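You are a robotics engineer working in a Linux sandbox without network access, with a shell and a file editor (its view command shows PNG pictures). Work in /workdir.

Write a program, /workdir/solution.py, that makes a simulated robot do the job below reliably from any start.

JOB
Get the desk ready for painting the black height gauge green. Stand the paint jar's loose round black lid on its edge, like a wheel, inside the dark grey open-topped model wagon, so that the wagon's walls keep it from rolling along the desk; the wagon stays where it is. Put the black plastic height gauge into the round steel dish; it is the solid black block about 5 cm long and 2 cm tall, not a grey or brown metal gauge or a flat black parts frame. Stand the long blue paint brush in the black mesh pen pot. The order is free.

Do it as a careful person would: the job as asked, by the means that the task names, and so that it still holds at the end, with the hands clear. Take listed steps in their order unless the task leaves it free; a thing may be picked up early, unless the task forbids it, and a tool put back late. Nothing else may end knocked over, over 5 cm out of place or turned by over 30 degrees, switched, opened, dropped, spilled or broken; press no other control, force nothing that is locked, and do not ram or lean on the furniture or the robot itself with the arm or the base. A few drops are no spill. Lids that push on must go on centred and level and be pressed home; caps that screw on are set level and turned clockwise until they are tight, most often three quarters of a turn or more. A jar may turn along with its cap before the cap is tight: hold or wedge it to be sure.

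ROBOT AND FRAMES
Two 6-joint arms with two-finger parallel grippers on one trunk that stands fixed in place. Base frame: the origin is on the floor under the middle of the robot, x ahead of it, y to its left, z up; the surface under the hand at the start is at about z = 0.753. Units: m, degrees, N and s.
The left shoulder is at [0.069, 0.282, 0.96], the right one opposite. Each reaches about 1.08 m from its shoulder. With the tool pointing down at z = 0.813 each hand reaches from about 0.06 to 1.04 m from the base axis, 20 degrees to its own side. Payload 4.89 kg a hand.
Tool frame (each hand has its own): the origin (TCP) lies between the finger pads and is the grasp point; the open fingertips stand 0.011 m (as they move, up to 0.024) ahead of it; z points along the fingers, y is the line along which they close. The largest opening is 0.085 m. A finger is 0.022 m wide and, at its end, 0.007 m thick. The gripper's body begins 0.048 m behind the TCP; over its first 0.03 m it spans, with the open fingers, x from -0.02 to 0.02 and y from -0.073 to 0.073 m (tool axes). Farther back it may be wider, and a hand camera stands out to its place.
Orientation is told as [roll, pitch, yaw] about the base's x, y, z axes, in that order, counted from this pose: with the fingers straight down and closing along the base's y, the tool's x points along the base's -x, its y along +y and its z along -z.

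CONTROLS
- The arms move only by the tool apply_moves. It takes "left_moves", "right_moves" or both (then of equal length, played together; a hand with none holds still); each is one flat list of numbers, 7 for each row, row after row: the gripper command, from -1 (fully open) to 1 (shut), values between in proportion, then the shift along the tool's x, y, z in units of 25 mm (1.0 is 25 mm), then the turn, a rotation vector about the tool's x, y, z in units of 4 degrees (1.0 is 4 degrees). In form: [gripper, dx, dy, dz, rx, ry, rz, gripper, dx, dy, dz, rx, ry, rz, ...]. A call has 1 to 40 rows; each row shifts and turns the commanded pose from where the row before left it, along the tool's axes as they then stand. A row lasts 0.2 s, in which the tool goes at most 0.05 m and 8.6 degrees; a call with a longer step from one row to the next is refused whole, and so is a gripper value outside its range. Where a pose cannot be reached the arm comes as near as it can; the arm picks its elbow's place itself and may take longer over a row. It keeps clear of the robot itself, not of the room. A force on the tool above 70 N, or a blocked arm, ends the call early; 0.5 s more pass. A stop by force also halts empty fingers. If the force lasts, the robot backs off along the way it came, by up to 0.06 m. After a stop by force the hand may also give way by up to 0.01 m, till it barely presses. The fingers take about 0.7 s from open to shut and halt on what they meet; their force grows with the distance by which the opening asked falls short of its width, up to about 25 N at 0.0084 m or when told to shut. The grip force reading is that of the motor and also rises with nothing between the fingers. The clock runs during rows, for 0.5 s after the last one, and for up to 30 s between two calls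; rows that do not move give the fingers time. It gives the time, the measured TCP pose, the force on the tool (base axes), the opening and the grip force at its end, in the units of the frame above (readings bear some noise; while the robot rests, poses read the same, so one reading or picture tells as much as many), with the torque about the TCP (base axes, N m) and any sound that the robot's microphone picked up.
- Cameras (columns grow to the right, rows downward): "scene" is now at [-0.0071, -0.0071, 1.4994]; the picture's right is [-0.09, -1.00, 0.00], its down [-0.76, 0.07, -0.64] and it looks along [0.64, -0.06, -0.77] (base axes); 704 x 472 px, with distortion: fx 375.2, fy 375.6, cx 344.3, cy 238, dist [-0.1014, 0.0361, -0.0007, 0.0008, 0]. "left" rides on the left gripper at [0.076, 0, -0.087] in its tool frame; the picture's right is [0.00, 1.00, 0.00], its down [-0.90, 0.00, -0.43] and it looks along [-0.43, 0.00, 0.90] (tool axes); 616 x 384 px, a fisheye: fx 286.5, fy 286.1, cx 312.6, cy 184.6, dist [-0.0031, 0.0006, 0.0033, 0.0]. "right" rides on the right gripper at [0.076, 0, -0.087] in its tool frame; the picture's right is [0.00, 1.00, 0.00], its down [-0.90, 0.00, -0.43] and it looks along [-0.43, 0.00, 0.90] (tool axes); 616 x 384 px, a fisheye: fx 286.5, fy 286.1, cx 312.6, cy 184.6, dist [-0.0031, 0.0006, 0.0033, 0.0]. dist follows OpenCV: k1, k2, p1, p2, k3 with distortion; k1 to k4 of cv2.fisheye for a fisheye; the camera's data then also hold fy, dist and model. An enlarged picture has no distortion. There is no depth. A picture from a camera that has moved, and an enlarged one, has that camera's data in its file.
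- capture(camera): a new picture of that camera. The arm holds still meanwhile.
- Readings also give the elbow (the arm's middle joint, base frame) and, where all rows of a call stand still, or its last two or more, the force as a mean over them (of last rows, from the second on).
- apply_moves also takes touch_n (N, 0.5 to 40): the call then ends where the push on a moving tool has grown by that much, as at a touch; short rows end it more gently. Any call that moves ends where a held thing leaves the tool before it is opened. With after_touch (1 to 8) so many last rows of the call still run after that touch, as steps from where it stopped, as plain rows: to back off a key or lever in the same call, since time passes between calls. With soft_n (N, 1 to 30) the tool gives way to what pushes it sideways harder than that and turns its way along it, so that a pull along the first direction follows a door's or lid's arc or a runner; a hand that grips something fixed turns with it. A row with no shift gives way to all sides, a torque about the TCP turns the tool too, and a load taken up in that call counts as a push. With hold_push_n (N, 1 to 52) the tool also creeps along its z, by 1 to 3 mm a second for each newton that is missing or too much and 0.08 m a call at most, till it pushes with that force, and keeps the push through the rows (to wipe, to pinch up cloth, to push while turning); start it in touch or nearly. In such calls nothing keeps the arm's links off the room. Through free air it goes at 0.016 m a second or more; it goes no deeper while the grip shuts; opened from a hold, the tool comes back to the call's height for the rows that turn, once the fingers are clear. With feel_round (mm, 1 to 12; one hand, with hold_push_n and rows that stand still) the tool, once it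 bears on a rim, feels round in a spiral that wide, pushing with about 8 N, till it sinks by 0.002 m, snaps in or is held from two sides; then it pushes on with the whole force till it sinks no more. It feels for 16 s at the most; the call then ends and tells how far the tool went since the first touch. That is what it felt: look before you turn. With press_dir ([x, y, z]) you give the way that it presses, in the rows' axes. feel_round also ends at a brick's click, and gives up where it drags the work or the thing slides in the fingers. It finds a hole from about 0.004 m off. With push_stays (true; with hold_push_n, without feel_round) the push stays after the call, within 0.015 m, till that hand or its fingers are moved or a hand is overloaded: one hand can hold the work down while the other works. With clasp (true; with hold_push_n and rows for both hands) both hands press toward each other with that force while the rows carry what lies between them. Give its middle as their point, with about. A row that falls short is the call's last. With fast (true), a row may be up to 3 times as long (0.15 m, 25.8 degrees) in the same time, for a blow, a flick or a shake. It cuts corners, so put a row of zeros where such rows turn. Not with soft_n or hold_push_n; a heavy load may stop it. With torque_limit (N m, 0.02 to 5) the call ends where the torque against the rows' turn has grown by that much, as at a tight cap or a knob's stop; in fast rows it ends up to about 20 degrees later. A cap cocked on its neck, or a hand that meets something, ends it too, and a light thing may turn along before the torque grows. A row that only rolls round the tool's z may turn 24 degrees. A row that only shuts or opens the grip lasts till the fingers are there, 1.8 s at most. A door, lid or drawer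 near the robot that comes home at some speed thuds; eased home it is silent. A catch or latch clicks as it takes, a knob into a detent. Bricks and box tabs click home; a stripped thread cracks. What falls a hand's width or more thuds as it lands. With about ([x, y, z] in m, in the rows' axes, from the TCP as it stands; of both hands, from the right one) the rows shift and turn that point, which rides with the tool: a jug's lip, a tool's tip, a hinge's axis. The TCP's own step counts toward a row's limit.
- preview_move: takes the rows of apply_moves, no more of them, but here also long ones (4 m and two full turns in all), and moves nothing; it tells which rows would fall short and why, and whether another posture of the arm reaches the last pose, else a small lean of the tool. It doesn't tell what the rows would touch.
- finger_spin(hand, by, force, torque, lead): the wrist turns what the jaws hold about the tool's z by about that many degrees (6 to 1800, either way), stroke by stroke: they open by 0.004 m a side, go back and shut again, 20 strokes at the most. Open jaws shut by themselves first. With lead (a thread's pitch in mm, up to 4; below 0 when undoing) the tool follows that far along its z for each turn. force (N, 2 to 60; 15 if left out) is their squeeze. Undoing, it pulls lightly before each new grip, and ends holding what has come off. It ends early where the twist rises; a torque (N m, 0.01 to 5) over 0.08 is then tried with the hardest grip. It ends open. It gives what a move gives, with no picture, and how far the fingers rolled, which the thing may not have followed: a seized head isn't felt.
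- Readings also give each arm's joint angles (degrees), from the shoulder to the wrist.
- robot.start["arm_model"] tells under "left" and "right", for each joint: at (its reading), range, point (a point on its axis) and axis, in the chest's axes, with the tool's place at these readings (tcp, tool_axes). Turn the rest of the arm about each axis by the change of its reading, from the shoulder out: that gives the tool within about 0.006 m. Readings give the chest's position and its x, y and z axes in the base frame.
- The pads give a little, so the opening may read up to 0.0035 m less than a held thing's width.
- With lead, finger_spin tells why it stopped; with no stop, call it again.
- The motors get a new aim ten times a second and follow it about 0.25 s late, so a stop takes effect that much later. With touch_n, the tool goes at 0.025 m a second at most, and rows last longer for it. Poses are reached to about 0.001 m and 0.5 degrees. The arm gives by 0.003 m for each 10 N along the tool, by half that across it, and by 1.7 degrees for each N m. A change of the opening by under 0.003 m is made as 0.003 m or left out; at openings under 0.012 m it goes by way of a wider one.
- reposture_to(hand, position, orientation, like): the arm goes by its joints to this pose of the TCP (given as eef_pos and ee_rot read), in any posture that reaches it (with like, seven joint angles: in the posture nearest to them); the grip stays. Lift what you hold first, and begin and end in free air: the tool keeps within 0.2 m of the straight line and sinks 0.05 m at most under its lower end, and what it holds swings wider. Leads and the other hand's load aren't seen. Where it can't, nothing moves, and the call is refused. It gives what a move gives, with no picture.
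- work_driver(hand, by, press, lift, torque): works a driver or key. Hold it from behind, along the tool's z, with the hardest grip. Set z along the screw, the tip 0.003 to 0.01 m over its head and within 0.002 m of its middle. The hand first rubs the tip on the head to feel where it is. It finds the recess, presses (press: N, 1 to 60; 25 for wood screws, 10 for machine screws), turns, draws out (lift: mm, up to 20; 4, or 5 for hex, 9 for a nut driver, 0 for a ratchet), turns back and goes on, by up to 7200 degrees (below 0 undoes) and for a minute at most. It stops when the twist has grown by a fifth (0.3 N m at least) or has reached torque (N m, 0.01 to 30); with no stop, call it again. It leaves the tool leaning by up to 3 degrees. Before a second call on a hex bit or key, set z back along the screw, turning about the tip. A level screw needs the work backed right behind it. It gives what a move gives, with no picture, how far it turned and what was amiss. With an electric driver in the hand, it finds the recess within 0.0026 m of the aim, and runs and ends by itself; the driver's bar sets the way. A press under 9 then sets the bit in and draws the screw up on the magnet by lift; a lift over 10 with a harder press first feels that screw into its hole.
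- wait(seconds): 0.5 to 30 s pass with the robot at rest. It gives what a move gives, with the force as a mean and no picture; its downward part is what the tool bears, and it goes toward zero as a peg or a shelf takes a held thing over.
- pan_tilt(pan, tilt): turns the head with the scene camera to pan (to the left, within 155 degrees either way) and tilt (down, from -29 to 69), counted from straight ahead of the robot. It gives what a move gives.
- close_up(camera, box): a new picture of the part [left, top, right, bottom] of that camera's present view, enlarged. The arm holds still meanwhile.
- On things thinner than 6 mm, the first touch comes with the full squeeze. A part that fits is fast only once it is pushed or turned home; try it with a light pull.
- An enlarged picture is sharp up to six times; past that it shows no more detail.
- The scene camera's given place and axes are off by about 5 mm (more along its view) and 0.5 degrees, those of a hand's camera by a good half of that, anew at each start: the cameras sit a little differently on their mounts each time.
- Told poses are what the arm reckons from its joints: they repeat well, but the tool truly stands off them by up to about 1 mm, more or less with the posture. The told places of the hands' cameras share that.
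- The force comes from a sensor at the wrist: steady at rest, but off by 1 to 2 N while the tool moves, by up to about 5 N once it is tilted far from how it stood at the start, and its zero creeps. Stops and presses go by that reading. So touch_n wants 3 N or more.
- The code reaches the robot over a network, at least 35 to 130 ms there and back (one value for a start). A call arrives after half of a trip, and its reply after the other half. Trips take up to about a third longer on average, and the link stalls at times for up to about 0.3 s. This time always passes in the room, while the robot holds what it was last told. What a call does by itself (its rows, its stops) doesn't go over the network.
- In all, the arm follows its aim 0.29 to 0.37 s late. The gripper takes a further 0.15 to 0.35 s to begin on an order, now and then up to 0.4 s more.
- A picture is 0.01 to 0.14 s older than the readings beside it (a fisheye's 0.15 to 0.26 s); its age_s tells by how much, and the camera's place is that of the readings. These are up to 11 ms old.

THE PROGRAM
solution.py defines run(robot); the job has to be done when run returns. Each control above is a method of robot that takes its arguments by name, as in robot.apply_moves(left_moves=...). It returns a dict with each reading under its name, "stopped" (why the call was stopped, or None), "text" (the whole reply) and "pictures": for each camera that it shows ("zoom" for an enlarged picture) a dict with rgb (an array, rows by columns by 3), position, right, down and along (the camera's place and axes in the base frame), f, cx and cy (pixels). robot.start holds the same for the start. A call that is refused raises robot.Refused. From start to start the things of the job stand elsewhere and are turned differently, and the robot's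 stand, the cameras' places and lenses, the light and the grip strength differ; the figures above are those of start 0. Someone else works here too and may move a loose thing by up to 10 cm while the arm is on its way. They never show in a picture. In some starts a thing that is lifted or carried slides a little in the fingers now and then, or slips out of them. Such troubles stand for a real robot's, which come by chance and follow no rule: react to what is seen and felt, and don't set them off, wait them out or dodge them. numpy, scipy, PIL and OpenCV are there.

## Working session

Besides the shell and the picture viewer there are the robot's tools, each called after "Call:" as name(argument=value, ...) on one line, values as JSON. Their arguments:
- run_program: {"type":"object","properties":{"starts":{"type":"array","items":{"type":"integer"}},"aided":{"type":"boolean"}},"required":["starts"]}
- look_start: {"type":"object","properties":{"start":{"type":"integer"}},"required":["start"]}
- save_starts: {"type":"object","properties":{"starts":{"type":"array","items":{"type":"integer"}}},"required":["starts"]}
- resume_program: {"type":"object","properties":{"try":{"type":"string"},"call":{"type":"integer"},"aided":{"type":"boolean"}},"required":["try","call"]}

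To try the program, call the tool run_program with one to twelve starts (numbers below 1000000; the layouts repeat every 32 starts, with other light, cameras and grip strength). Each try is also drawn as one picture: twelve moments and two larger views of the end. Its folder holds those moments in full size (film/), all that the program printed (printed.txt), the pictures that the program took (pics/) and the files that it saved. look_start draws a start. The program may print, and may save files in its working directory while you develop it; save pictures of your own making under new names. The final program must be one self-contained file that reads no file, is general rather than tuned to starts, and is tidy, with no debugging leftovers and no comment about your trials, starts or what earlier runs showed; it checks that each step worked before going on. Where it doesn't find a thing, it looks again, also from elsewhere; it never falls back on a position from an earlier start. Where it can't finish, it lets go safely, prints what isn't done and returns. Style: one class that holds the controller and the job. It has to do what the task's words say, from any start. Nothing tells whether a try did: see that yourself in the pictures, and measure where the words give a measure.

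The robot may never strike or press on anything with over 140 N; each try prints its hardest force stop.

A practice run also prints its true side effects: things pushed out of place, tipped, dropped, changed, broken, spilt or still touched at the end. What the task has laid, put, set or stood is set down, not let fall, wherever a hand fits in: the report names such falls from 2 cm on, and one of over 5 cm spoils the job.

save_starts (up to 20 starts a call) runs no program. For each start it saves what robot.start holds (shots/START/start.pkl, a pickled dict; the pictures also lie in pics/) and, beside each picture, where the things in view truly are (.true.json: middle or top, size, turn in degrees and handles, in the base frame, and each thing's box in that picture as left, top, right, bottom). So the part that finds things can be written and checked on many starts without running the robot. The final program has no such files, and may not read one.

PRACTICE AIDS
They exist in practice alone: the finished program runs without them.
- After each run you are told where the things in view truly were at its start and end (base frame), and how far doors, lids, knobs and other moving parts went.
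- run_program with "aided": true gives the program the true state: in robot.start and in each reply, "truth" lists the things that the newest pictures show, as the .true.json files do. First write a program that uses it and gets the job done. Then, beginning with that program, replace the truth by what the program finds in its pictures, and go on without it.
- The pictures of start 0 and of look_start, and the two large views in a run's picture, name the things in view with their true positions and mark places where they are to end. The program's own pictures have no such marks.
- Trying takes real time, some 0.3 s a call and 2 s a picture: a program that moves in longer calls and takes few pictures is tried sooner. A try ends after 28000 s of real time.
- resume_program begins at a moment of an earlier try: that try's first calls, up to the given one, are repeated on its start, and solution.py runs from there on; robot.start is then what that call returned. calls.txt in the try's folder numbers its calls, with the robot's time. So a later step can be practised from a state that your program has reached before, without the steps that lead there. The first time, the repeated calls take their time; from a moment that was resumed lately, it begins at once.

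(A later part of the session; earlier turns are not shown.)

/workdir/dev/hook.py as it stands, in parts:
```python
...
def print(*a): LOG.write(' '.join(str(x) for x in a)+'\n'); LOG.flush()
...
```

```bash
cd /workdir && cat src/c_calib.py src/d_find.py && cat dev/hook.py dev/x_misc.py dev/ed.py dev/br.sh dev/lg.sh
```

```text
    @staticmethod
    def overhead(view, centre, reach, z, scale):
        """A view as seen from straight above on the plane z: the picture, what of it is valid,
        and the place of its first pixel. Its columns run along x and its rows along y."""
        size = np.ceil(2 * np.broadcast_to(reach, 2) / scale).astype(int)
        origin = at(np.asarray(centre)[:2] - (size - 1) * scale / 2, z)
        plane = np.column_stack([[scale, 0, 0], [0, scale, 0], origin - view["position"]])
        lens = np.array([[view["f"], 0, view["centre"][0]], [0, view["f"], view["centre"][1]], [0, 0, 1]])
        mapping, flags = lens @ view["axes"].T @ plane, cv2.INTER_LINEAR | cv2.WARP_INVERSE_MAP
        shrink = view["f"] * scale / np.linalg.norm(at(centre, z) - view["position"])
        rgb = cv2.GaussianBlur(view["rgb"].astype(np.float32), (0, 0), max(0.4 * shrink, 0.5))
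        picture = cv2.warpPerspective(rgb, mapping, tuple(size), flags=flags, borderMode=cv2.BORDER_REPLICATE)
        valid = cv2.warpPerspective(np.ones(rgb.shape[:2], np.float32), mapping, tuple(size), flags=flags) > 0.99
        return picture, valid, origin

    def matches(self, first, second, spot):
        """Pixels at which two views show the same bits of the mat round a spot."""
        scale, half, search = 0.0005, 20, 84
        grains = []
        for view in (first, second):
            picture, valid, origin = self.overhead(view, spot, 0.13, MAT, scale)
            grey = np.log(picture.mean(2) + 10)
            grain = cv2.GaussianBlur(grey, (0, 0), 1.2) - cv2.GaussianBlur(grey, (0, 0), 5)
            grains.append((np.clip(grain, -0.06, 0.06), valid))
        (grain, valid), (other, other_valid) = grains
        pairs, wide = [], half + search
        for row, column in itertools.product(range(wide, len(grain) - wide, 26), repeat=2):
            patch = np.s_[row - half:row + half + 1, column - half:column + half + 1]
            if not (valid[patch].all() and other_valid[patch].all()):
                continue
            around = other[row - wide:row + wide + 1, column - wide:column + wide + 1]
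            score = cv2.matchTemplate(around, grain[patch], cv2.TM_CCOEFF_NORMED)
            _, best, _, (x, y) = cv2.minMaxLoc(score)
            if best > 0.6 and 0 < x < 2 * search and 0 < y < 2 * search:
                fine = [(c - a) / (2 * (2 * b - a - c) + 1e-9) for a, b, c in (score[y, x - 1:x + 2], score[y - 1:y + 2, x])]
                pairs.append([[column, row, 0], [column + x - search + fine[0], row + y - search + fine[1], 0]])
        points = origin + scale * np.array(pairs).reshape(-1, 2, 3)
        return project(first, points[:, 0]), project(second, points[:, 1])

    def solve_mounts(self, shots, spot):
        """Sets the errors of the cameras' mounts so that all their pictures of the mat agree."""
        cameras = list(self.mount_error)
        spread = np.array([[0.003] * 3 + [0.005] * 3] * 2 + [[0.005] * 3 + [0.009] * 3])
        told = [self.placed(picture, np.zeros(6)) for _, picture in shots]
        pairs = [(a, b, *self.matches(told[a], told[b], spot)) for a, b in itertools.combinations(range(len(told)), 2)]
        pairs = [pair for pair in pairs if len(pair[2]) >= 8]

        def gaps(errors):
            errors = errors.reshape(3, 6) * spread
            views = [self.placed(picture, errors[cameras.index(camera)]) for camera, picture in shots]
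            return np.vstack([cast(views[a], here, MAT) - cast(views[b], there, MAT) for a, b, here, there in pairs])

        errors = np.zeros(18)
        for tolerance in (0.008, 0.003, 0.001):
            weights = 60 / np.hypot(1, np.linalg.norm(gaps(errors), axis=1, keepdims=True) / tolerance)
            errors = optimize.least_squares(lambda trial: np.append(gaps(trial)[:, :2] * weights, trial / 3), errors).x
        self.mount_error = dict(zip(cameras, errors.reshape(3, 6) * spread))

    def calibrate(self):
        """Shows the barest part of the mat to all three cameras, to learn how they sit on their mounts."""
        view, step = self.tile(WORK_MIDDLE, 0.28), 0.005
        grid = lattice(WORK_MIDDLE, 0.3, step, MAT)
        bare = (self.sample(view, "warm", grid) < 0.12) & (self.sample(view, "solid", grid) < 0.5)
        room = step * ndimage.distance_transform_edt(np.pad(bare.reshape(int(np.sqrt(len(grid))), -1), 1))[1:-1, 1:-1].ravel()
        spot = grid[np.argmax(np.minimum(room, 0.07) - 0.1 * np.abs(grid - WORK_MIDDLE).sum(1))]
        shots = [("scene", self.picture("scene", circle(spot, 0.12)))]
        for hand in HANDS:
            for yaw, height in ((-1.2, 0.12), (0.0, 0.2), (1.2, 0.12)):
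                self.travel(hand, *[(spot + (height + more) * UP, tool_axes(yaw)) for more in (0, 0.05)])
                shots.append((hand, self.picture(hand, circle(spot, 0.09))))
            self.park(hand)
        self.solve_mounts(shots, spot)

    # ---------------------------------------------------------------- finding things

    @staticmethod
    def masked(view, balls):
        """A view whose maps are blank where these balls are in the way."""
        offsets, radii = balls[:, :3] - view["position"], balls[:, 3] + 0.002
        height, width = view["rgb"].shape[:2]
        pixels = np.stack(np.meshgrid(np.arange(2, width, 4), np.arange(2, height, 4)), -1)
        rays = np.dstack([(pixels - view["centre"]) / view["f"], np.ones(pixels.shape[:2])]) @ view["axes"].T
        rays /= np.linalg.norm(rays, axis=2, keepdims=True)
        tangent = (offsets ** 2).sum(1) - radii ** 2
        outside = tangent > 0.02 ** 2
        covered = (rays @ offsets[outside].T > np.sqrt(tangent[outside])).any(2).astype(np.uint8)
        covered = cv2.resize(cv2.dilate(covered, np.ones((3, 3))), (width, height), interpolation=cv2.INTER_NEAREST)
        covered[[0, -1]] = covered[:, [0, -1]] = 1
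        return {**view, "maps": {name: np.where(covered, np.nan, values) for name, values in view["maps"].items()}}

    @staticmethod
    def features(view, spot):
        """Maps of how black, grey, solid, blue, green, warm and light each pixel is, for things near a spot."""
        pixel = (spot - view["position"]) @ view["axes"][:, 2] / view["f"]

        def disc(diameter):
            return cv2.getStructuringElement(cv2.MORPH_ELLIPSE, (2 * int(diameter / pixel / 2) + 1,) * 2)

        rgb = cv2.GaussianBlur(view["rgb"].astype(np.float32), (0, 0), max(0.0003 / pixel, 0.6))
        red, green, blue = rgb.transpose(2, 0, 1)
        light = np.log(rgb.mean(2) + 15)
        coarse = ndimage.median_filter(cv2.resize(red, None, fx=pixel / 0.004, fy=pixel / 0.004, interpolation=cv2.INTER_AREA), 5)
        ground = np.minimum(ndimage.grey_closing(coarse, 27), ndimage.percentile_filter(coarse, 75, 35, mode="mirror"))
        shade = red / (cv2.resize(ground, red.shape[::-1]) + 1)
        warm = (red - blue) / (red + blue + 10)
        greenness = ramp((green - np.maximum(red, blue)) / (green + 15), 0.12, 0.27)
        neutral = ramp(warm, 0.3, 0.18) * (1 - greenness)
        black = ramp(shade, 0.75, 0.48) * neutral
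        sharp = ramp(cv2.morphologyEx(light, cv2.MORPH_BLACKHAT, disc(0.005)), 0.2, 0.45)
        solid = cv2.morphologyEx(np.maximum(ramp(shade, 0.6, 0.38), sharp) * neutral, cv2.MORPH_CLOSE, disc(0.009))
        slim = ramp(cv2.morphologyEx(-warm, cv2.MORPH_TOPHAT, disc(0.016)), 0.08, 0.25) * ramp(warm, 0.03, -0.12)
        patch = ndimage.grey_closing(cv2.medianBlur(warm, 5), int(0.045 / pixel)) - warm
        grey = np.maximum(black, ramp(patch, 0.08, 0.17) * neutral * ramp(shade, 1.25, 1.0))
        return {"black": black, "grey": grey, "solid": solid, "blue": slim * (1 - greenness), "green": greenness,
                "warm": warm, "light": light}

    @staticmethod
    def sample(view, feature, points):
        """A feature at points in space; not a number where they are out of sight."""
        values = view["maps"][feature]
        pixels = (project(view, points) + 0.5).astype(np.int32)
        return values[np.clip(pixels[..., 1], 0, len(values) - 1), np.clip(pixels[..., 0], 0, values.shape[1] - 1)]

    @staticmethod
    def average(values):
        """The mean over the last axis, marked down where less than two thirds are in sight."""
        return np.nansum(values, -1) / np.maximum(np.isfinite(values).sum(-1), values.shape[-1] * 2 / 3)

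    @staticmethod
    def spread(places, points, shifted=True):
        """Points given in a thing's own axes, for each of its places (x, y, yaw)."""
        x, y, yaw = places.T[:, :, None].astype(np.float32) * np.array([shifted, shifted, 1])[:, None, None]
        along, across, up = np.asarray(points, np.float32).T
        return np.stack([x + np.cos(yaw) * along - np.sin(yaw) * across,
                         y + np.sin(yaw) * along + np.cos(yaw) * across, up + 0 * x], -1)

    @staticmethod
    def outline(length, width=None):
        """Points round a rectangle, or round a circle of that diameter, and their outward normals."""
        if width is None:
            normals = circle(np.zeros(3), 1.0, 32)
            return normals * length / 2, normals
        sides = [[(t * length, s * width / 2, 0), (0, s, 0)] for s in (-1, 1) for t in np.linspace(-0.43, 0.43, 10)]
        ends = [[(s * length / 2, t * width, 0), (s, 0, 0)] for s in (-1, 1) for t in np.linspace(-0.33, 0.33, 5)]
        return np.array(sides + ends).transpose(1, 0, 2)

    def block_score(self, view, feature, places, outline, foot, top, blur):
        """How well an upright block with that outline is filled with a feature and stands free of it."""
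        edge, normals = self.spread(places, outline[0]), self.spread(places, outline[1], False)
        edge[..., 2] = np.where(((view["position"] - edge) * normals).sum(-1) > 0, foot, top)
        core = self.sample(view, feature, self.spread(places, outline[0][::2] * 0.45 + (foot + top) / 2 * UP))
        inside, outside, farther = (self.sample(view, feature, edge + normals * d) for d in (-blur, blur, 0.008))
        return self.average(0.6 * (inside - outside) - 0.8 * farther) + 0.4 * self.average(core)

    def contrast(self, view, points, others):
        """How much these points differ from the others in light and colour."""
        light, warm = (np.abs(self.sample(view, feature, points) - self.sample(view, feature, others))
                       for feature in ("light", "warm"))
        return np.minimum(light / 0.4 + warm / 0.2, 1)

    def lid_score(self, view, places, blur):
        return self.block_score(view, "grey", places, self.outline(2 * LID_RADIUS), DESK + LID_THICKNESS, DESK + LID_THICKNESS, blur)

    def rims(self, view, middles, axles, blur):
        """How well the upper part of a lid that does not lie flat shows two rims with a smooth band between them."""
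        level = np.cross(axles, UP)
        level /= np.linalg.norm(level, axis=1, keepdims=True)
        spokes = circle(np.zeros(3), 1.0, 28)[:, :2] @ np.stack([level, np.cross(axles, level)], 1)
        middles, axles = middles[:, None], axles[:, None]
        sight = view["position"] - middles
        across = np.cross(np.cross(spokes, axles), sight)
        across /= np.linalg.norm(across, axis=-1, keepdims=True)
        step, facing = min(blur, 0.0025) * across, (spokes * sight).sum(-1) > 0
        weights = {side: facing | (side * (axles * sight).sum(-1) > 0) for side in (-1, 1)}
        weights[0] = -1.6 * facing * (abs((across * axles).sum(-1)) > 0.5)
        edges = count = 0
        for side, weight in weights.items():
            arc = LID_RADIUS * spokes + side * LID_THICKNESS / 2 * axles
            weight = weight * (arc[..., 2] > -0.003)
            edges += np.nansum(weight * self.contrast(view, middles + arc + step, middles + arc - step), -1)
            count += (weight > 0).sum(-1)
        return edges / np.maximum(count, 1)

    def wall_gaps(self, view, middles, axles):
        """How well a lid accounts for the gaps in the bright tops of the wagon's sides, all in the wagon's frame."""
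        tops = lattice((0, 0), (WAGON_LENGTH / 2 - 0.002, 0), 0.002, WAGON_TOP)
        tops = np.vstack([tops + [0, side * (WAGON_WIDTH - 0.001) / 2, 0] for side in (-1, 1)])
        lights = [self.sample(view, "light", tops - np.sign(tops) * [0, inward, 0]) for inward in np.arange(-1, 4) * 0.001]
        gaps = np.nan_to_num(1 - 2 * ramp(np.subtract(lights[:3], lights[2:]).max(0), 0.15, 0.55))
        rays = view["position"] - tops
        rays /= np.linalg.norm(rays, axis=1, keepdims=True)
        hidden = False
        for length in np.arange(0.002, 0.035, 0.003):
            offsets = tops + length * rays - middles[:, None]
            depth = (offsets * axles[:, None]).sum(-1)
            hidden |= (abs(depth) < LID_THICKNESS / 2) & ((offsets ** 2).sum(-1) - depth ** 2 < LID_RADIUS ** 2)
        return hidden @ gaps * 0.002 / (2 * LID_RADIUS)

    def wheel_score(self, view, places, blur):
        outline = self.outline(2 * LID_RADIUS - 0.004, LID_THICKNESS)
        block = self.block_score(view, "grey", places, outline, DESK + 0.006, DESK + 0.026, max(blur, 0.003))
        middles, axles = self.spread(places, [(DESK + LID_RADIUS) * UP]), self.spread(places, [[0, 1, 0]], False)
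        return 0.5 * block + 0.6 * self.rims(view, middles[:, 0], axles[:, 0], blur)

    def gauge_score(self, view, places, blur):
        """The gauge is black, unlike the metal ones. It is a block by itself, unlike the heaps of parts
        and unlike the grip of a tool, which goes on in a gaudy colour."""
        outline = self.outline(GAUGE_LENGTH, GAUGE_WIDTH)
        block = self.block_score(view, "solid", places, outline, MAT + 0.002, MAT + 0.017, max(blur, 0.003))
        black = self.sample(view, "black", self.spread(places, lattice((0, 0), (0.015, 0.006), 0.003, MAT + 0.01)))
        ring = self.spread(places, circle((MAT + 0.006) * UP, 0.042, 40) * [1, 0.8, 1])
        around = 0.8 * self.sample(view, "solid", ring) + 2 * ramp(self.sample(view, "warm", ring), 0.52, 0.62)
        return 0.7 * block + 0.3 * self.average(black) - self.average(around)

    def jar_score(self, view, places, blur):
        return self.block_score(view, "green", places, self.outline(0.024), JAR_TOP - 0.015, JAR_TOP, max(blur, 0.003))

    def wagon_score(self, view, places, blur):
        body = self.outline(WAGON_LENGTH + 0.002, WAGON_WIDTH + 0.002)
        score = self.block_score(view, "solid", places, body, DESK + 0.008, WAGON_TOP, max(blur, 0.004))
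        edge, normals = self.outline(WAGON_LENGTH - 0.002, WAGON_WIDTH - 0.002)
        walls, inside = (self.sample(view, "light", self.spread(places, edge + normals * d + WAGON_TOP * UP))
                         for d in (0.0007, -max(blur, 0.0007)))
        return 0.6 * score + 0.4 * self.average(np.clip((walls - inside) / 0.6, -1, 1))

    def ring(self, view, feature, places, radius, z):
        return self.sample(view, feature, self.spread(places, circle(z * UP, radius, 40)))

    def pot_score(self, view, places, blur):
        rim, outside, inside = (self.ring(view, "black", places, POT_RADIUS + d, POT_TOP) for d in (0, 0.003 + blur, -0.003 - blur))
        floor, beside = (self.ring(view, "black", places, share * POT_RADIUS, POT_FLOOR) for share in (0.6, 1.3))
        return 0.7 * self.average(rim - (outside + inside) / 2) + 0.5 * self.average(floor - beside)

    def dish_score(self, view, places, blur):
        def line(radius, z):
            lights = [self.ring(view, "light", places, radius + d * max(blur, 0.001), z) for d in (-1, 0, 1)]
            return self.average(np.minimum(np.ptp(lights, axis=0) / 0.25, 1))
        outside, inside = (self.ring(view, "warm", places, DISH_RADIUS + d * (blur + 0.001), DISH_TOP) for d in (1, -1))
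        steel = self.average(np.clip((outside - inside) / 0.08, -1, 1))
        return 0.6 * steel + 0.3 * line(DISH_RADIUS, DISH_TOP) + 0.3 * line(DISH_FLOOR_RADIUS, DISH_FLOOR) - 0.3 * line(0.045, DISH_FLOOR)

    def brush_score(self, view, places, blur):
        """The handle is a blue line of a known length that thickens toward the ferrule."""
        def points(along, across):
            line = np.outer(along - BRUSH_LENGTH / 2, heading(0.0, self.slopes["brush"]))
            return self.spread(places, np.vstack([line + [0, side, DESK + BRUSH_RADIUS] for side in across]))

        def blue(along, across):
            return self.average(self.sample(view, "blue", points(along, across)))

        def rod(along):
            return self.average(self.contrast(view, points(along, (0, 0)), points(along, (-0.008, 0.008))))
        handle = np.linspace(0.005, BRUSH_HANDLE - 0.005, 16)
        near, across = (-0.001, 0, 0.001), np.linspace(-0.006, 0.006, 13)
        line = blue(handle, [0]) - blue(handle, (-0.009, 0.009))
        thin, thick = blue(handle[:4], across), blue(handle[-5:-1], across)
        taper = np.clip(4 * (thick - thin) / (thick + thin + 0.05), -1, 1)
        ends = sum(blue(end - way * blur * np.array([1, 3]), near) - blue(end + way * blur * np.array([1, 3]), near)
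                   for end, way in ((0, -1), (BRUSH_HANDLE, 1)))
        beyond = np.linspace(0.006, 0.024, 3)
        return 0.5 * line + 0.2 * taper + 0.11 * ends + 0.1 * (rod(BRUSH_HANDLE + beyond) - rod(-beyond))

    def handle_score(self, view, ends, ways):
        """How well the brush's blue handle runs from these ends in space along these ways, and no farther."""
        def blue(lengths):
            return self.average(self.sample(view, "blue", ends[..., None, :] + ways[..., None, :] * lengths[:, None]))
        near = np.array([0.001, 0.003, 0.005])
        return (0.7 * blue(np.linspace(0.004, BRUSH_HANDLE - 0.004, 24)) + 0.3 * (blue(near) - blue(-near))
                - 0.15 * blue(BRUSH_HANDLE + 0.002 + near))

    def search(self, view, name, centre, reach):
        """The best places (score, x, y, yaw) of a thing within reach of a centre, the best first."""
        feature, z, period, _, length = KINDS[name][:5]
        score, step = getattr(self, name + "_score"), 0.004
        grid = lattice(centre, reach, step, z)
        grid = grid[self.sample(view, feature, grid) > 0.4 if feature else ~(self.sample(view, "warm", grid) > 0.25)]
        yaws = np.arange(0, period, 2.5 * step / length) if period else np.zeros(1)
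        places = np.column_stack([np.repeat(grid[:, :2], len(yaws), 0), np.tile(yaws, len(grid))])
        scores = np.concatenate([[]] + [score(view, places[i:i + 5000], step) for i in range(0, len(places), 5000)])
        offsets = np.array(list(itertools.product(range(-2, 3), range(-2, 3), range(-2, 3) if period else [0])))
        found = []
        while len(found) < 6 and len(scores):
            place = places[scores.argmax()]
            rest = np.linalg.norm(places[:, :2] - place[:2], axis=1) > 0.015
            places, scores = places[rest], scores[rest]
            for fine in (0.002, 0.002, 0.001, 0.001, 0.0004):
                trials = place + offsets * fine * [1, 1, 1.5 / length]
                values = score(view, trials, 1.6 * fine)
                place = trials[values >= values.max() - 0.005].mean(0)
            found.append((float(score(view, place[None], 0.002)[0]), *place))
        return sorted(found, reverse=True)



# ---- development hook
import pickle, time, traceback
NAMES={'lid':'green paint lid','wheel':'green paint lid','gauge':'black height gauge','wagon':'open wagon floor','pot':'pen pot','dish':'dish','jar':'green paint jar','brush':'art brush'}
LOG=open('log.txt','w')
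def print(*a): LOG.write(' '.join(str(x) for x in a)+'\n'); LOG.flush()
def extra(j,log,wrapm,T): pass
def run(robot):
    T={}; data=[]; calls=[0]; t0=time.process_time(); held={}
    def where(): return '>'.join([f.name for f in traceback.extract_stack() if f.name not in('g','run','where','upd','play','drive','persist','<module>','stow','<lambda>')][-3:])
    def upd(r):
        for t in r.get('truth',[]):
            n=t['name']; c=t.get('centre',t.get('top'))
            if n in T and n in NAMES.values():
                o=T[n].get('centre',T[n].get('top'))
                if np.linalg.norm(np.subtract(c,o))>0.004 and n not in [NAMES[l.name] for l in j.load.values() if l]: print('   ~ truth',calls[0],where(),n,o,'->',c,t.get('yaw'),t.get('tilt'))
            T[n]=t
        for h,l in j.load.items():
            if not l: held.pop(h,None)
            elif h+'_eef_pos' in r:
                t=[t for t in r.get('truth',[]) if t['name']==NAMES[l.name]]
                if t:
                    p=np.array(r[h+'_eef_pos']); R=Rotation.from_euler('xyz',r[h+'_ee_rot'],degrees=True).as_matrix()@FINGERS_DOWN
                    loc=(np.array(t[0]['centre'])-p)@R
                    if h in held and np.linalg.norm(loc-held[h])>0.0035: print('   ~ slid',calls[0],where(),l.name,np.round(held[h]*1e3),'->',np.round(loc*1e3),'op',r[h+'_opening'])
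                    held[h]=loc
    class Rb:
        def __getattr__(s,n):
            f=getattr(robot,n)
            if n in('start','Refused'): return f
            def g(**k):
                calls[0]+=1; r=f(**k); upd(r)
                if r.get('stopped') and 'as much as was asked' not in r['stopped']: print('   ! stopped',calls[0],where(),r['stopped'][:70],[r[h+'_eef_pos'] for h in HANDS if h in r['stopped']],'t',r['time_s'])
                return r
            return g
    j=DeskJob(Rb()); upd(robot.start)
    def wrapm(name,after=None,before=None):
        f=getattr(j,name)
        def g(*a,**k):
            if before: before(*a,**k)
            r=f(*a,**k)
            if after: after(r,*a,**k)
            return r
        setattr(j,name,g)
    def log(*a): print('[%d %.0fs]'%(calls[0],j.state['time_s']),*a)
    last={}
    def a_pic(r,cam,pts):
        last.update(cam=cam)
        data.append(dict(call=calls[0],cam=cam,pic={**r,'rgb':cv2.imencode('.jpg',r['rgb'],[1,97,cv2.IMWRITE_JPEG_SAMPLING_FACTOR,cv2.IMWRITE_JPEG_SAMPLING_FACTOR_444])[1]},pts=np.array(pts),state={k:v for k,v in j.state.items() if k not in('pictures','text','truth')},err=dict(j.mount_error),front=j.front,slopes=dict(j.slopes),
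                         truth=dict(T),places=dict(j.places),covers=dict(j.covers),load={h:l and tuple(l) for h,l in j.load.items()},stack=[f.name for f in traceback.extract_stack() if f.name not in('g','a_pic','run')][-7:]))
    wrapm('picture',a_pic)
    def a_spot(r,view,name,centre,reach,lenience=0):
        if 'find_brush_slope' in where(): return
        if (np.max(reach)>0.125 or np.max(reach)<0.011) and last['cam']=='scene': return
        e=''
        if r and NAMES[name] in T:
            t=T[NAMES[name]]; c=t.get('centre',t.get('top')); e='err %+.1f %+.1f %+.0f'%((r[1]-c[0])*1e3,(r[2]-c[1])*1e3,np.degrees(wrap(r[3]-np.radians(t['yaw']),KINDS[name].period)) if KINDS[name].period else 0)
            if apart(r[1:3],c)>0.012: e+=' WRONG'
        log('see',last['cam'],name,'%.2f (%.3f %.3f %.0f)'%(*r[:3],np.degrees(r[3])) if r else None,e)
    wrapm('spot',a_spot)
    wrapm('grip',lambda r,h,o: o==0 and log('shut',h,r))
    wrapm('feel',lambda r,h,g,*a,**k: log('feel',h,'short %.1f'%(r*1e3),np.round(j.pose(h)[0],4)))
    wrapm('release',lambda r,h,s: log('released',h))
    wrapm('put_aside',before=lambda h: log('ASIDE',h))
    wrapm('drag',before=lambda h,n: log('DRAG',h,n))
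    wrapm('find_brush_slope',lambda r: log('SLOPE %.0f'%np.degrees(j.slopes['brush']),np.round(j.places['brush'],3),T['art brush']['centre'],T['art brush']['yaw']))
    wrapm('sweep',before=lambda n: log('SWEEP',n))
    wrapm('solve_mounts',lambda r,shots,spot: log('cal',np.round(spot,2),'front %.3f'%j.front,{k:np.round(v*1e3,1).tolist() for k,v in j.mount_error.items()}))
    wrapm('measure_held_brush',lambda r,h: log('held',*[np.round(v,3) for v in j.held_brush(h)]))
    for n in HOMES: wrapm('sees_%s_stowed'%n,lambda r,views,n=n: log('check',n,len(views),r,T.get(NAMES[n],{}).get('centre'),T.get(NAMES[n],{}).get('tilt')))
    wrapm('free_lid',before=lambda: log('FREE',np.round(j.places['lid'],3),T[NAMES['lid']]['centre']))
    extra(j,log,wrapm,T)
    try: j.run()
    except Exception: print(traceback.format_exc())
    log('end cpu %.0f'%(time.process_time()-t0),[(T[NAMES[n]]['centre'],T[NAMES[n]]['tilt']) for n in HOMES if NAMES[n] in T])
    pickle.dump(data,open('views.pkl','wb'))

def extra(j,log,wrapm,T):
    rng=np.random.default_rng(); done=set(); put=j.put_in; lu=j.line_up
    def put_in(hand,home,seats,depth,early):
        name=j.load[hand].name
        if name=='wheel' and name not in done:
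            done.add(name)
            spots=lattice((j.front+0.18,0.0),(0.13,0.25),0.02,DESK); rng.shuffle(spots)
            posts=j.posts(); posts[:,3]+=0.01
            for s in spots:
                g=j.resting(hand,s,rng.uniform(-1.5,1.5))
                if j.gap(*j.hand_balls(g,0.04,j.load[hand]),posts)>0.005 and not j.inside('dish',s) and j.clear_route(hand,shifted(g,0.03*UP)): break
            j.travel(hand,shifted(g,0.03*UP)); j.set_down(hand,g,0.02); j.release(hand,0.014)
            log('DROP wheel stood',s); raise RuntimeError('forced drop')
        put(hand,home,seats,depth,early)
    tight=rng.choice(['lid','brush'])
    def line_up(hand,name,poses,height):
        r=lu(hand,name,poses,height)
        if name in('gauge',tight) and name not in done:
            done.add(name); return None
        return r
    j.put_in=put_in; j.line_up=line_up
def sub(f,a,b,n=1):
    s=open(f).read(); assert s.count(a)>=1,(f,a); open(f,'w').write(s.replace(a,b) if n==0 else s.replace(a,b,n))
def between(f,a,b,new):
    s=open(f).read(); i=s.index(a); k=s.index(b,i); open(f,'w').write(s[:i]+new+s[k:])
A,B,C,D,E,F=['/workdir/src/'+x for x in ('a_head.py','b_motion.py','c_calib.py','d_find.py','e_look.py','f_job.py')]
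#!/bin/bash
# br.sh RUN : very brief log, repeated lines folded
/workdir/dev/lg.sh $1 "DROP|DRAG|SLOPE|Setback|!|WRONG|ASIDE|SWEEP|Not done|Trace|Error|line [0-9]|~ truth|see .* wheel [0-9]|check .* True|end cpu" | grep -v "forced drop" | sed -E 's/Setback: //; s/ [0-9]+s\]/]/; s/stopped in row [0-9]+ \(.{4,5} hand\): //; s/; the comma.*\[\[/ [[/' | grep -v "hand stopped: the held" | cut -c1-${2:-140} | awk '{k=$0; gsub(/[-+0-9.]+/,"",k); if ($0 ~ /^==/) delete seen; if (seen[k]++<2) print}'
#!/bin/bash
# lg.sh run [all]  : brief logs
for d in $(ls -d /workdir/runs/$1* | sort -t t -k3 -n); do echo "== $(basename $d)"; 
if [ "$2" = all ]; then cut -c1-200 $d/log.txt; else grep -E "${2:-Setback|~|!|WRONG|None|False|ASIDE|SWEEP|Not done|Trace|Error|end cpu}" $d/log.txt | cut -c1-200; fi; done
```

```bash
cd /workdir && ls runs | tail -12; dev/lg.sh 016 2>&1 | head -80 | cut -c1-220
```

```text
015_start38
015_start41
015_start43
015_start44
015_start45
015_start50
016_start34
016_start37
016_start40
016_start42
016_start46
016_start48
== 016_start34
Setback: forced drop.
   ~ truth 91 is_stowed>look_down>travel pen pot [0.472, 0.253, 0.799] -> [0.552, 0.247, 0.799] 8.0 0
[94 116s] check lid 2 False [0.594, 0.08, 0.766] 90
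[112 116s] SWEEP lid
[116 129s] see right lid None 
[121 136s] see left lid None 
[126 142s] see right lid None 
[129 145s] see right lid None 
[134 152s] see left lid None 
[139 159s] see right lid None 
[144 165s] see left lid None 
[149 171s] see right lid None 
[154 177s] see left lid None 
[159 183s] see right lid None 
[159 183s] SWEEP wheel
[162 187s] see right wheel None 
[165 190s] see right wheel None 
[168 194s] see right wheel None 
[171 197s] see right wheel None 
[181 210s] see right wheel None 
[186 216s] see left wheel None 
[191 222s] see right wheel None 
[196 229s] see left wheel None 
[199 232s] see left wheel None 
Setback: the right hand has no clear way.
[223 254s] check lid 2 False [0.594, 0.08, 0.766] 90
[242 254s] see scene wheel None 
[242 254s] SWEEP lid
[246 267s] see right lid None 
[251 274s] see left lid None 
[256 280s] see right lid None 
[259 283s] see right lid None 
[264 290s] see left lid None 
[269 297s] see right lid None 
[274 303s] see left lid None 
[279 309s] see right lid None 
[284 315s] see left lid None 
[289 322s] see right lid None 
[289 322s] SWEEP wheel
[292 326s] see right wheel None 
[295 329s] see right wheel None 
[300 336s] see left wheel None 
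[308 345s] see right wheel None 
[311 348s] see right wheel None 
[316 354s] see left wheel None 
[319 358s] see left wheel 0.76 (0.549 0.451 7) err -44.8 +370.6 +29 WRONG
[324 364s] see right wheel None 
[327 367s] see right wheel None 
[332 373s] see left wheel 0.64 (0.530 0.449 5) err -64.2 +368.6 +27 WRONG
[336 377s] see left wheel 0.61 (0.505 0.444 7) err -89.4 +363.7 +29 WRONG
[339 379s] see left wheel None 
Setback: the wheel is not where the head saw it.
[359 397s] check lid 2 False [0.594, 0.08, 0.766] 90
[377 397s] SWEEP lid
[380 409s] see right lid None 
[385 416s] see left lid None 
[390 422s] see right lid None 
[393 425s] see right lid None 
[398 432s] see left lid None 
[403 439s] see right lid None 
[408 445s] see left lid None 
[413 450s] see right lid None 
[418 456s] see left lid None 
[423 463s] see right lid None 
[423 463s] SWEEP wheel
[428 469s] see left wheel None 
[431 472s] see left wheel 0.76 (0.547 0.450 8) err -46.6 +370.0 +30 WRONG
[434 476s] see left wheel None 
[442 486s] see right wheel None 
[445 489s] see right wheel None 
[448 493s] see right wheel None 
[451 496s] see right wheel None 
[454 499s] see right wheel None 
[457 502s] see right wheel None 
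Setback: the right hand has no clear way.
[482 529s] check lid 2 False [0.594, 0.08, 0.766] 90
[500 529s] SWEEP lid
[504 543s] see right lid None 
[509 549s] see left lid None 
```

```bash
cd /workdir && head -60 runs/016_start34/log.txt | cut -c1-200; grep -n "wheel" runs/016_start34/log.txt | grep -v None | head -40 | cut -c1-160; ls runs/016_start34; cat runs/016_start34/printed.txt | head
```

```text
[7 5s] see scene pot 1.00 (0.476 0.251 0) err +4.0 -2.4 +0
[31 37s] cal [ 0.72 -0.08  0.75] front 0.372 {'left': [-1.4, 0.5, -0.2, -1.6, 0.8, -2.7], 'right': [-3.4, -1.9, -1.1, 1.1, -6.6, 0.6], 'scene': [-0.9, -0.1, 1.6, -8.5, -2.1, 2.6]}
[33 37s] see scene wagon 0.93 (0.480 0.131 0) err -3.2 -0.7 +0
[35 37s] see scene dish 1.04 (0.503 -0.298 0) err -1.3 +0.0 +0
[36 37s] see scene jar 0.89 (0.435 -0.095 0) err -2.8 -0.6 +0
[37 37s] see scene lid 0.94 (0.380 -0.000 0) err -2.3 -0.4 +0
[40 37s] see scene brush 0.95 (0.511 0.446 8) err +1.5 +0.3 +0
[43 37s] see scene gauge 0.96 (0.796 -0.235 111) err -5.1 -4.0 -5
[47 49s] see right lid 0.97 (0.383 0.000 0) err +0.9 +0.1 +0
[50 56s] feel right short 4.4 [0.3834 0.     0.77  ]
[52 58s] shut right 0.032
[62 74s] feel left short 0.1 [0.4921 0.0587 0.8437]
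[63 76s] shut left 0.0112
[65 80s] released right
[72 94s] feel left short 8.6 [0.5915 0.0804 0.7931]
[74 98s] released left
[74 98s] DROP wheel stood [0.592 0.08  0.75 ]
Setback: forced drop.
[82 104s] see scene jar 0.89 (0.435 -0.095 0) err -2.8 -0.6 +0
[85 104s] see scene brush 0.94 (0.507 0.443 7) err -2.9 -3.0 -1
[87 104s] see scene gauge 0.96 (0.796 -0.235 111) err -5.2 -3.8 -5
   ~ truth 91 is_stowed>look_down>travel pen pot [0.472, 0.253, 0.799] -> [0.552, 0.247, 0.799] 8.0 0
[94 116s] see left wagon 0.94 (0.480 0.131 1) err -2.9 -0.7 +1
[94 116s] see left wagon 0.94 (0.482 0.131 0) err -1.4 -1.1 +0
[94 116s] check lid 2 False [0.594, 0.08, 0.766] 90
[112 116s] SWEEP lid
[116 129s] see right lid None 
[121 136s] see left lid None 
[126 142s] see right lid None 
[129 145s] see right lid None 
[134 152s] see left lid None 
[139 159s] see right lid None 
[144 165s] see left lid None 
[149 171s] see right lid None 
[154 177s] see left lid None 
[159 183s] see right lid None 
[159 183s] SWEEP wheel
[162 187s] see right wheel None 
[165 190s] see right wheel None 
[168 194s] see right wheel None 
[171 197s] see right wheel None 
[176 203s] see left wheel 0.77 (0.595 0.080 159) err +0.5 -0.1 +1
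[181 210s] see right wheel None 
[186 216s] see left wheel None 
[191 222s] see right wheel None 
[196 229s] see left wheel None 
[199 232s] see left wheel None 
[202 235s] see left wheel 0.79 (0.596 0.080 159) err +1.7 -0.5 +1
Setback: the right hand has no clear way.
[210 243s] see scene pot 0.94 (0.550 0.247 0) err -2.2 +0.4 +0
[213 243s] see scene jar 0.91 (0.435 -0.095 0) err -2.7 -1.1 +0
[215 243s] see scene brush 0.95 (0.507 0.444 8) err -3.0 -2.4 -0
[217 243s] see scene gauge 0.96 (0.796 -0.235 110) err -5.1 -4.0 -6
[223 254s] see left wagon 0.89 (0.480 0.131 0) err -2.7 -0.9 +0
[223 254s] see left wagon 0.94 (0.481 0.131 0) err -1.7 -0.9 +0
[223 254s] check lid 2 False [0.594, 0.08, 0.766] 90
[242 254s] see scene wheel None 
[242 254s] SWEEP lid
[246 267s] see right lid None 
[251 274s] see left lid None 
17:[74 98s] DROP wheel stood [0.592 0.08  0.75 ]
37:[159 183s] SWEEP wheel
42:[176 203s] see left wheel 0.77 (0.595 0.080 159) err +0.5 -0.1 +1
48:[202 235s] see left wheel 0.79 (0.596 0.080 159) err +1.7 -0.5 +1
69:[289 322s] SWEEP wheel
73:[303 339s] see left wheel 0.76 (0.594 0.080 151) err +0.2 +0.0 -7
77:[319 358s] see left wheel 0.76 (0.549 0.451 7) err -44.8 +370.6 +29 WRONG
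80:[332 373s] see left wheel 0.64 (0.530 0.449 5) err -64.2 +368.6 +27 WRONG
81:[336 377s] see left wheel 0.61 (0.505 0.444 7) err -89.4 +363.7 +29 WRONG
83:Setback: the wheel is not where the head saw it.
101:[423 463s] SWEEP wheel
103:[431 472s] see left wheel 0.76 (0.547 0.450 8) err -46.6 +370.0 +30 WRONG
105:[437 479s] see left wheel 0.77 (0.594 0.080 151) err +0.2 -0.2 -7
112:[462 509s] see left wheel 0.77 (0.596 0.079 160) err +1.6 -0.6 +2
131:[547 597s] SWEEP wheel
135:[561 614s] see left wheel 0.74 (0.595 0.080 155) err +0.7 -0.2 -3
139:[577 633s] see left wheel 0.76 (0.548 0.450 7) err -46.2 +370.4 +29 WRONG
142:[590 648s] see left wheel 0.63 (0.527 0.448 5) err -66.8 +368.4 +27 WRONG
144:Setback: the wheel is not where the head saw it.
162:[678 737s] SWEEP wheel
164:[686 746s] see left wheel 0.67 (0.546 0.450 8) err -47.8 +370.0 +30 WRONG
166:[692 752s] see left wheel 0.74 (0.595 0.080 153) err +0.5 +0.4 -5
173:[717 783s] see left wheel 0.78 (0.596 0.079 160) err +1.8 -0.6 +2
247:[960 1086s] SWEEP wheel
251:[974 1104s] see left wheel 0.80 (0.594 0.081 151) err +0.2 +0.8 -7
258:[1003 1139s] see left wheel 0.77 (0.595 0.080 160) err +1.3 -0.5 +2
275:[1083 1226s] SWEEP wheel
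279:[1097 1243s] see left wheel 0.79 (0.594 0.080 158) err +0.4 -0.2 +0
286:[1126 1278s] see left wheel 0.78 (0.596 0.079 161) err +1.6 -0.6 +3
303:[1206 1363s] SWEEP wheel
307:[1220 1381s] see left wheel 0.76 (0.596 0.080 168) err +1.8 -0.4 +10
314:[1249 1416s] see left wheel 0.78 (0.595 0.080 159) err +1.0 -0.5 +1
331:[1329 1503s] SWEEP wheel
335:[1343 1521s] see left wheel 0.74 (0.594 0.080 153) err +0.5 +0.4 -5
342:[1372 1556s] see left wheel 0.79 (0.595 0.079 159) err +1.5 -0.6 +1
359:[1452 1643s] SWEEP wheel
363:[1466 1660s] see left wheel 0.77 (0.595 0.080 153) err +0.7 +0.0 -5
370:[1495 1695s] see left wheel 0.77 (0.596 0.079 159) err +1.6 -0.6 +1
387:[1575 1781s] SWEEP wheel
391:[1589 1798s] see left wheel 0.75 (0.595 0.080 166) err +1.1 +0.3 +8
calls.txt
film
film.png
log.txt
pics
printed.txt
solution.py
views.pkl
```

```bash
cd /workdir && cat dev/t_s.py dev/lib.py dev/t_w.py dev/x_drop.py dev/x_worst.py
```

```text
from lib import *
d='/workdir/runs/'+sys.argv[1]; lo,hi=map(int,sys.argv[2:4]); data=load(d)
es=[e for e in data if lo<=e['call']<=hi and (len(sys.argv)<5 or re.search(sys.argv[4],e['cam']+' '+'>'.join(e['stack'])))]
for e in es: print(e['call'],e['cam'],'>'.join(e['stack'][-4:]))
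mont([label(e['pic']['rgb'],'%d %s'%(e['call'],e['cam'])) for e in es[:9]],3,'s.png')
import glob,pickle,os,sys,time,re
import numpy as np, cv2
np.set_printoptions(precision=4,suppress=True,linewidth=200)
src=''.join(open(f).read() for f in sorted(glob.glob('/workdir/src/*.py')))
exec(compile(src,'sol','exec'),globals())
class FR:
    def __init__(s,n): s.start=pickle.load(open(f'/workdir/shots/{n%32}/start.pkl','rb'))
def sets(only=None):
    for d in sorted(glob.glob('/workdir/runs/00[45]_start*'),key=lambda d:int(d.split('start')[1])):
        n=int(d.split('start')[1])
        if only and n not in only: continue
        T,data=pickle.load(open(d+'/data.pkl','rb'))
        j=DeskJob(FR(n))
        if os.path.exists(d+'/cal.pkl'): j.mount_error=pickle.load(open(d+'/cal.pkl','rb'))
        yield n,d,j,T,data
def C(T,n): return np.array(T[n].get('centre',T[n].get('top')))
def mont(ims,cols,out):
    h=max(i.shape[0] for i in ims); w=max(i.shape[1] for i in ims)
    ims=[np.clip(i,0,255).astype(np.uint8) for i in ims]
    ims=[np.dstack([i]*3) if i.ndim==2 else i for i in ims]
    ims=[np.pad(i,((0,h-i.shape[0]+2),(0,w-i.shape[1]+2),(0,0))) for i in ims]
    while len(ims)%cols: ims.append(np.zeros_like(ims[0]))
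    cv2.imwrite('/workdir/view/'+out,np.vstack([np.hstack(ims[k:k+cols]) for k in range(0,len(ims),cols)])[...,::-1])
NAMES={'lid':'green paint lid','gauge':'black height gauge','wagon':'open wagon floor','pot':'pen pot','dish':'dish','jar':'green paint jar','brush':'art brush'}
def mkview(j,cam,p,pose,opening,spot):
    v=j.placed(p,j.mount_error[cam])
    v['maps']=j.features(v,spot)
    return j.masked(v,np.array([[0,0,-5,.01]]) if cam=='scene' else np.vstack(j.hand_balls(pose,opening)))
def load(d):
    data=pickle.load(open(d+'/views.pkl','rb'))
    for e in data: e['pic']['rgb']=cv2.imdecode(e['pic']['rgb'],1)
    return data
def job(e,n=0):
    j=DeskJob(FR(n)); j.state=e['state']; j.mount_error=e['err']; j.places=dict(e['places']); j.covers=dict(e['covers']); j.load={h:(Load(*l[:2]) if isinstance(l,tuple) else None) for h,l in e['load'].items()}; j.front=e.get('front',0.3); return j
def eview(e):
    j=job(e); v=j.placed(e['pic'],e['err'][e['cam']]); v['maps']=j.features(v,e['pts'].mean(0)); return j,j.masked(v,np.vstack([j.whole_arm(h,loaded=False) for h in HANDS]))
def runs(pat):
    return sorted(glob.glob('/workdir/runs/'+pat),key=lambda d:(d.split('/')[-1][:3],int(d.split('start')[1])))
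def label(im,t,h=330):
    im=cv2.resize(im,(int(im.shape[1]*h/im.shape[0]),h),interpolation=cv2.INTER_AREA); cv2.putText(im,t,(3,14),0,.5,(255,255,0)); return im
from lib import *
name=sys.argv[1]; out=[]
for d in runs('01[45]_start*'):
    data=load(d); tr=[];fa=[]; k=0
    for e in data:
        if 'tile' not in e['stack'] or 'survey' not in e['stack'] or np.ptp(e['pts'][:,0])<0.5: continue
        k+=1
        if k>7: break
        j,v=eview(e); c=C(e['truth'],NAMES[name])
        ms=j.search(v,name,e['pts'].mean(0),0.3)
        tr+=[m[0] for m in ms if apart(m[1:],c)<0.008][:1]; fa+=[m for m in ms if apart(m[1:],c)>0.04 and m[1]>e['front'] and abs(m[2])<0.64][:1]
    print(d[-11:].replace('start',''),np.round([min(tr),max(tr)],2) if tr else None,np.round(max(fa),2) if fa else None,end=' || ')

DROPS={'lid':(1,0.7,22),'wheel':(1,0.8,30),'gauge':(1,0.7,40),'brush':(2,0.8,55)}
def extra(j,log,wrapm,T):
    rng=np.random.default_rng(); left={k:v[0] for k,v in DROPS.items()}; clock={}; real=j.play
    def play(hand,poses,**o):
        l=j.load[hand]
        if not l or j.opening[hand]!=0 or j.opening[OTHER[hand]]==0 or len(poses)<2 or 'touch_n' in o and o['touch_n']<4: return real(hand,poses,**o)
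        key=(l.name,hand,sum(j.tries.values()))
        if key not in clock: clock[key]=int(rng.integers(6,DROPS[l.name][2]+6)) if left[l.name] and rng.random()<DROPS[l.name][1] else 10**6
        k=clock[key]; clock[key]-=len(poses)
        if k>=len(poses) or k>35: 
            clock[key]=max(clock[key],0); return real(hand,poses,**o)
        left[l.name]-=1; j.tiles.clear()
        ps=(poses+poses[-1:]*3)[:k+3]; rows=j.rows(hand,ps)
        for i in range(k,len(ps)): rows[7*i]=float(1-2*(j.state[hand+'_opening']+0.02)/WIDEST)
        j.state=j.robot.apply_moves(**{hand+'_moves':rows}); j.state=j.robot.wait(seconds=1.0); real(hand,[j.pose(hand)])
        log('DROP',l.name,np.round(poses[k][0],3),'lean %.0f'%np.degrees(np.linalg.norm(yaw_and_lean(poses[k][1])[1])))
        return 'forced drop'
    j.play=play

WORST=('wheel',)
def extra(j,log,wrapm,T):
    rng=np.random.default_rng(); done=set(); put=j.put_in; az=j.brush_azimuth
    def drop(hand,pose):
        j.travel(hand,*[shifted(pose,z*UP) for z in (0,0.01,0.03,0.06)]); name=j.load[hand].name; done.add(name)
        j.grip(hand,j.state[hand+'_opening']+0.02); j.state=j.robot.wait(seconds=1.0); j.grip(hand,0.0)
        log('DROP',name,np.round(j.pose(hand)[0],3)); raise RuntimeError('forced drop')
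    def put_in(hand,home,seats,depth,early):
        name=j.load[hand].name
        if name in WORST and name not in done:
            p=j.places[home]
            if name=='wheel': drop(hand,j.resting(hand,at(p,WAGON_TOP+0.012)+heading(p[2])*rng.uniform(-.03,.03)+heading(p[2]+np.pi/2)*rng.choice([-1,1])*rng.uniform(0.006,0.016),j.yaws(hand,p[2]+rng.uniform(-.5,.5))[0]))
            else: drop(hand,j.resting(hand,at(p,DISH_TOP+0.012)+heading(rng.uniform(-0.5,2.5))*rng.uniform(0.078,0.095),rng.uniform(-1.5,1.5)))
        put(hand,home,seats,depth,early)
    def azim(hand):
        a=az(hand)
        if 'brush' in WORST and 'brush' not in done:
            b=a+rng.uniform(-.6,.6); lv=j.brush_poses(hand,b)[0]
            drop(hand,shifted(lv,0.055*UP-rng.choice([0.06,0.08,0.10])*heading(b)))
        return a
    j.put_in=put_in; j.brush_azimuth=azim
    st=j.is_stowed; j.is_stowed=lambda name,expected: st(name,False)
```

```bash
cd /workdir && grep -h "~ truth" runs/0{06,07,08,09,10,11,12,13,14,15,16}_start*/log.txt | python3 -c "
import sys,re,collections,numpy as np
c=collections.Counter()
for l in sys.stdin:
    m=re.match(r'\s+~ truth (\d+) (\S*) (.*?) \[(.*?)\] -> \[(.*?)\]',l)
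    if not m: continue
    a=np.array(eval(m[4])); b=np.array(eval(m[5]))
    d=np.linalg.norm((a-b)[:2])
    if d>0.02 and abs(a[2]-b[2])<0.002: c[(m[3],m[2])]+=1
for k,v in sorted(c.items()): print(v,k)
"
```

```text
1 ('art brush', 'line_up>line_up>travel')
1 ('art brush', 'line_up>travel>d')
6 ('art brush', 'pick>line_up>travel')
1 ('art brush', 'stow_brush>pick>drag')
1 ('black height gauge', 'line_up>line_up>travel')
10 ('black height gauge', 'pick>line_up>travel')
2 ('black height gauge', 'stow_gauge>pick>drag')
2 ('green paint lid', '_run_code>stow_brush>travel')
1 ('green paint lid', 'line_up>line_up>travel')
2 ('green paint lid', 'look>look_down>travel')
1 ('green paint lid', 'look>view>picture')
1 ('green paint lid', 'measure>view>picture')
1 ('green paint lid', 'pick>drag>grip')
3 ('green paint lid', 'stow_lid>pick>drag')
4 ('green paint lid', 'travel>clear_route>reaches')
2 ('open wagon floor', '_run_code>stow_brush>travel')
1 ('open wagon floor', 'stand_back>put_aside>travel')
1 ('pen pot', 'is_stowed>look_down>travel')
1 ('pen pot', 'pick>line_up>travel')grep: runs/006_start*/log.txt: No such file or directory
```

```bash
cd /workdir && grep -E "~ truth.*(stow_brush>travel|put_aside>travel|line_up>travel pen pot|look_down>travel)" runs/0*_start*/log.txt | grep -E "wagon|pen pot|paint lid" | cut -c1-220
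```

```text
runs/010_start15/log.txt:   ~ truth 727 stand_back>put_aside>travel green paint lid [0.458, 0.002, 0.781] -> [0.581, 0.066, 0.778] 14.0 31
runs/010_start15/log.txt:   ~ truth 727 stand_back>put_aside>travel open wagon floor [0.46, 0.004, 0.765] -> [0.571, 0.062, 0.765] 12.0 None
runs/010_start15/log.txt:   ~ truth 727 stand_back>put_aside>travel pen pot [0.57, 0.179, 0.799] -> [0.574, 0.18, 0.799] -94.0 0
runs/010_start15/log.txt:   ~ truth 760 _run_code>stow_brush>travel green paint lid [0.582, 0.067, 0.778] -> [0.562, 0.068, 0.778] 3.0 31
runs/010_start15/log.txt:   ~ truth 760 _run_code>stow_brush>travel open wagon floor [0.572, 0.063, 0.765] -> [0.552, 0.066, 0.765] 0.0 None
runs/012_start5/log.txt:   ~ truth 480 pick>line_up>travel pen pot [0.582, 0.272, 0.799] -> [0.584, 0.282, 0.799] -89.0 0
runs/012_start5/log.txt:   ~ truth 483 pick>line_up>travel pen pot [0.584, 0.282, 0.799] -> [0.569, 0.302, 0.799] -80.0 0
runs/012_start5/log.txt:   ~ truth 486 pick>line_up>travel pen pot [0.569, 0.302, 0.799] -> [0.555, 0.316, 0.799] -71.0 0
runs/012_start7/log.txt:   ~ truth 256 _run_code>stow_brush>travel green paint lid [0.634, 0.123, 0.781] -> [0.643, 0.124, 0.781] 8.0 90
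runs/012_start7/log.txt:   ~ truth 256 _run_code>stow_brush>travel open wagon floor [0.613, 0.12, 0.765] -> [0.617, 0.12, 0.765] -172.0 None
runs/015_start50/log.txt:   ~ truth 198 _run_code>stow_brush>travel green paint lid [0.575, 0.081, 0.778] -> [0.591, 0.161, 0.778] 130.0 150
runs/015_start50/log.txt:   ~ truth 198 _run_code>stow_brush>travel open wagon floor [0.575, 0.069, 0.765] -> [0.588, 0.15, 0.765] -96.0 None
runs/016_start34/log.txt:   ~ truth 91 is_stowed>look_down>travel pen pot [0.472, 0.253, 0.799] -> [0.552, 0.247, 0.799] 8.0 0
runs/016_start42/log.txt:   ~ truth 344 look>look_down>travel green paint lid [0.371, 0.371, 0.092] -> [1.143, 0.857, 0.016] 123.0 90
runs/016_start42/log.txt:   ~ truth 347 look>look_down>travel green paint lid [1.046, 1.004, 0.016] -> [0.579, 1.389, 0.016] -32.0 90
runs/016_start42/log.txt:   ~ truth 350 look>look_down>travel green paint lid [0.517, 1.428, 0.016] -> [0.256, 1.59, 0.016] -31.0 90
runs/016_start42/log.txt:   ~ truth 353 look>look_down>travel green paint lid [0.24, 1.6, 0.016] -> [0.229, 1.607, 0.016] -32.0 90
runs/016_start48/log.txt:   ~ truth 402 _run_code>stow_brush>travel green paint lid [0.39, 0.404, 0.778] -> [0.394, 0.397, 0.778] -174.0 149
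runs/016_start48/log.txt:   ~ truth 402 _run_code>stow_brush>travel open wagon floor [0.412, 0.399, 0.767] -> [0.416, 0.395, 0.765] -1.0 None
```

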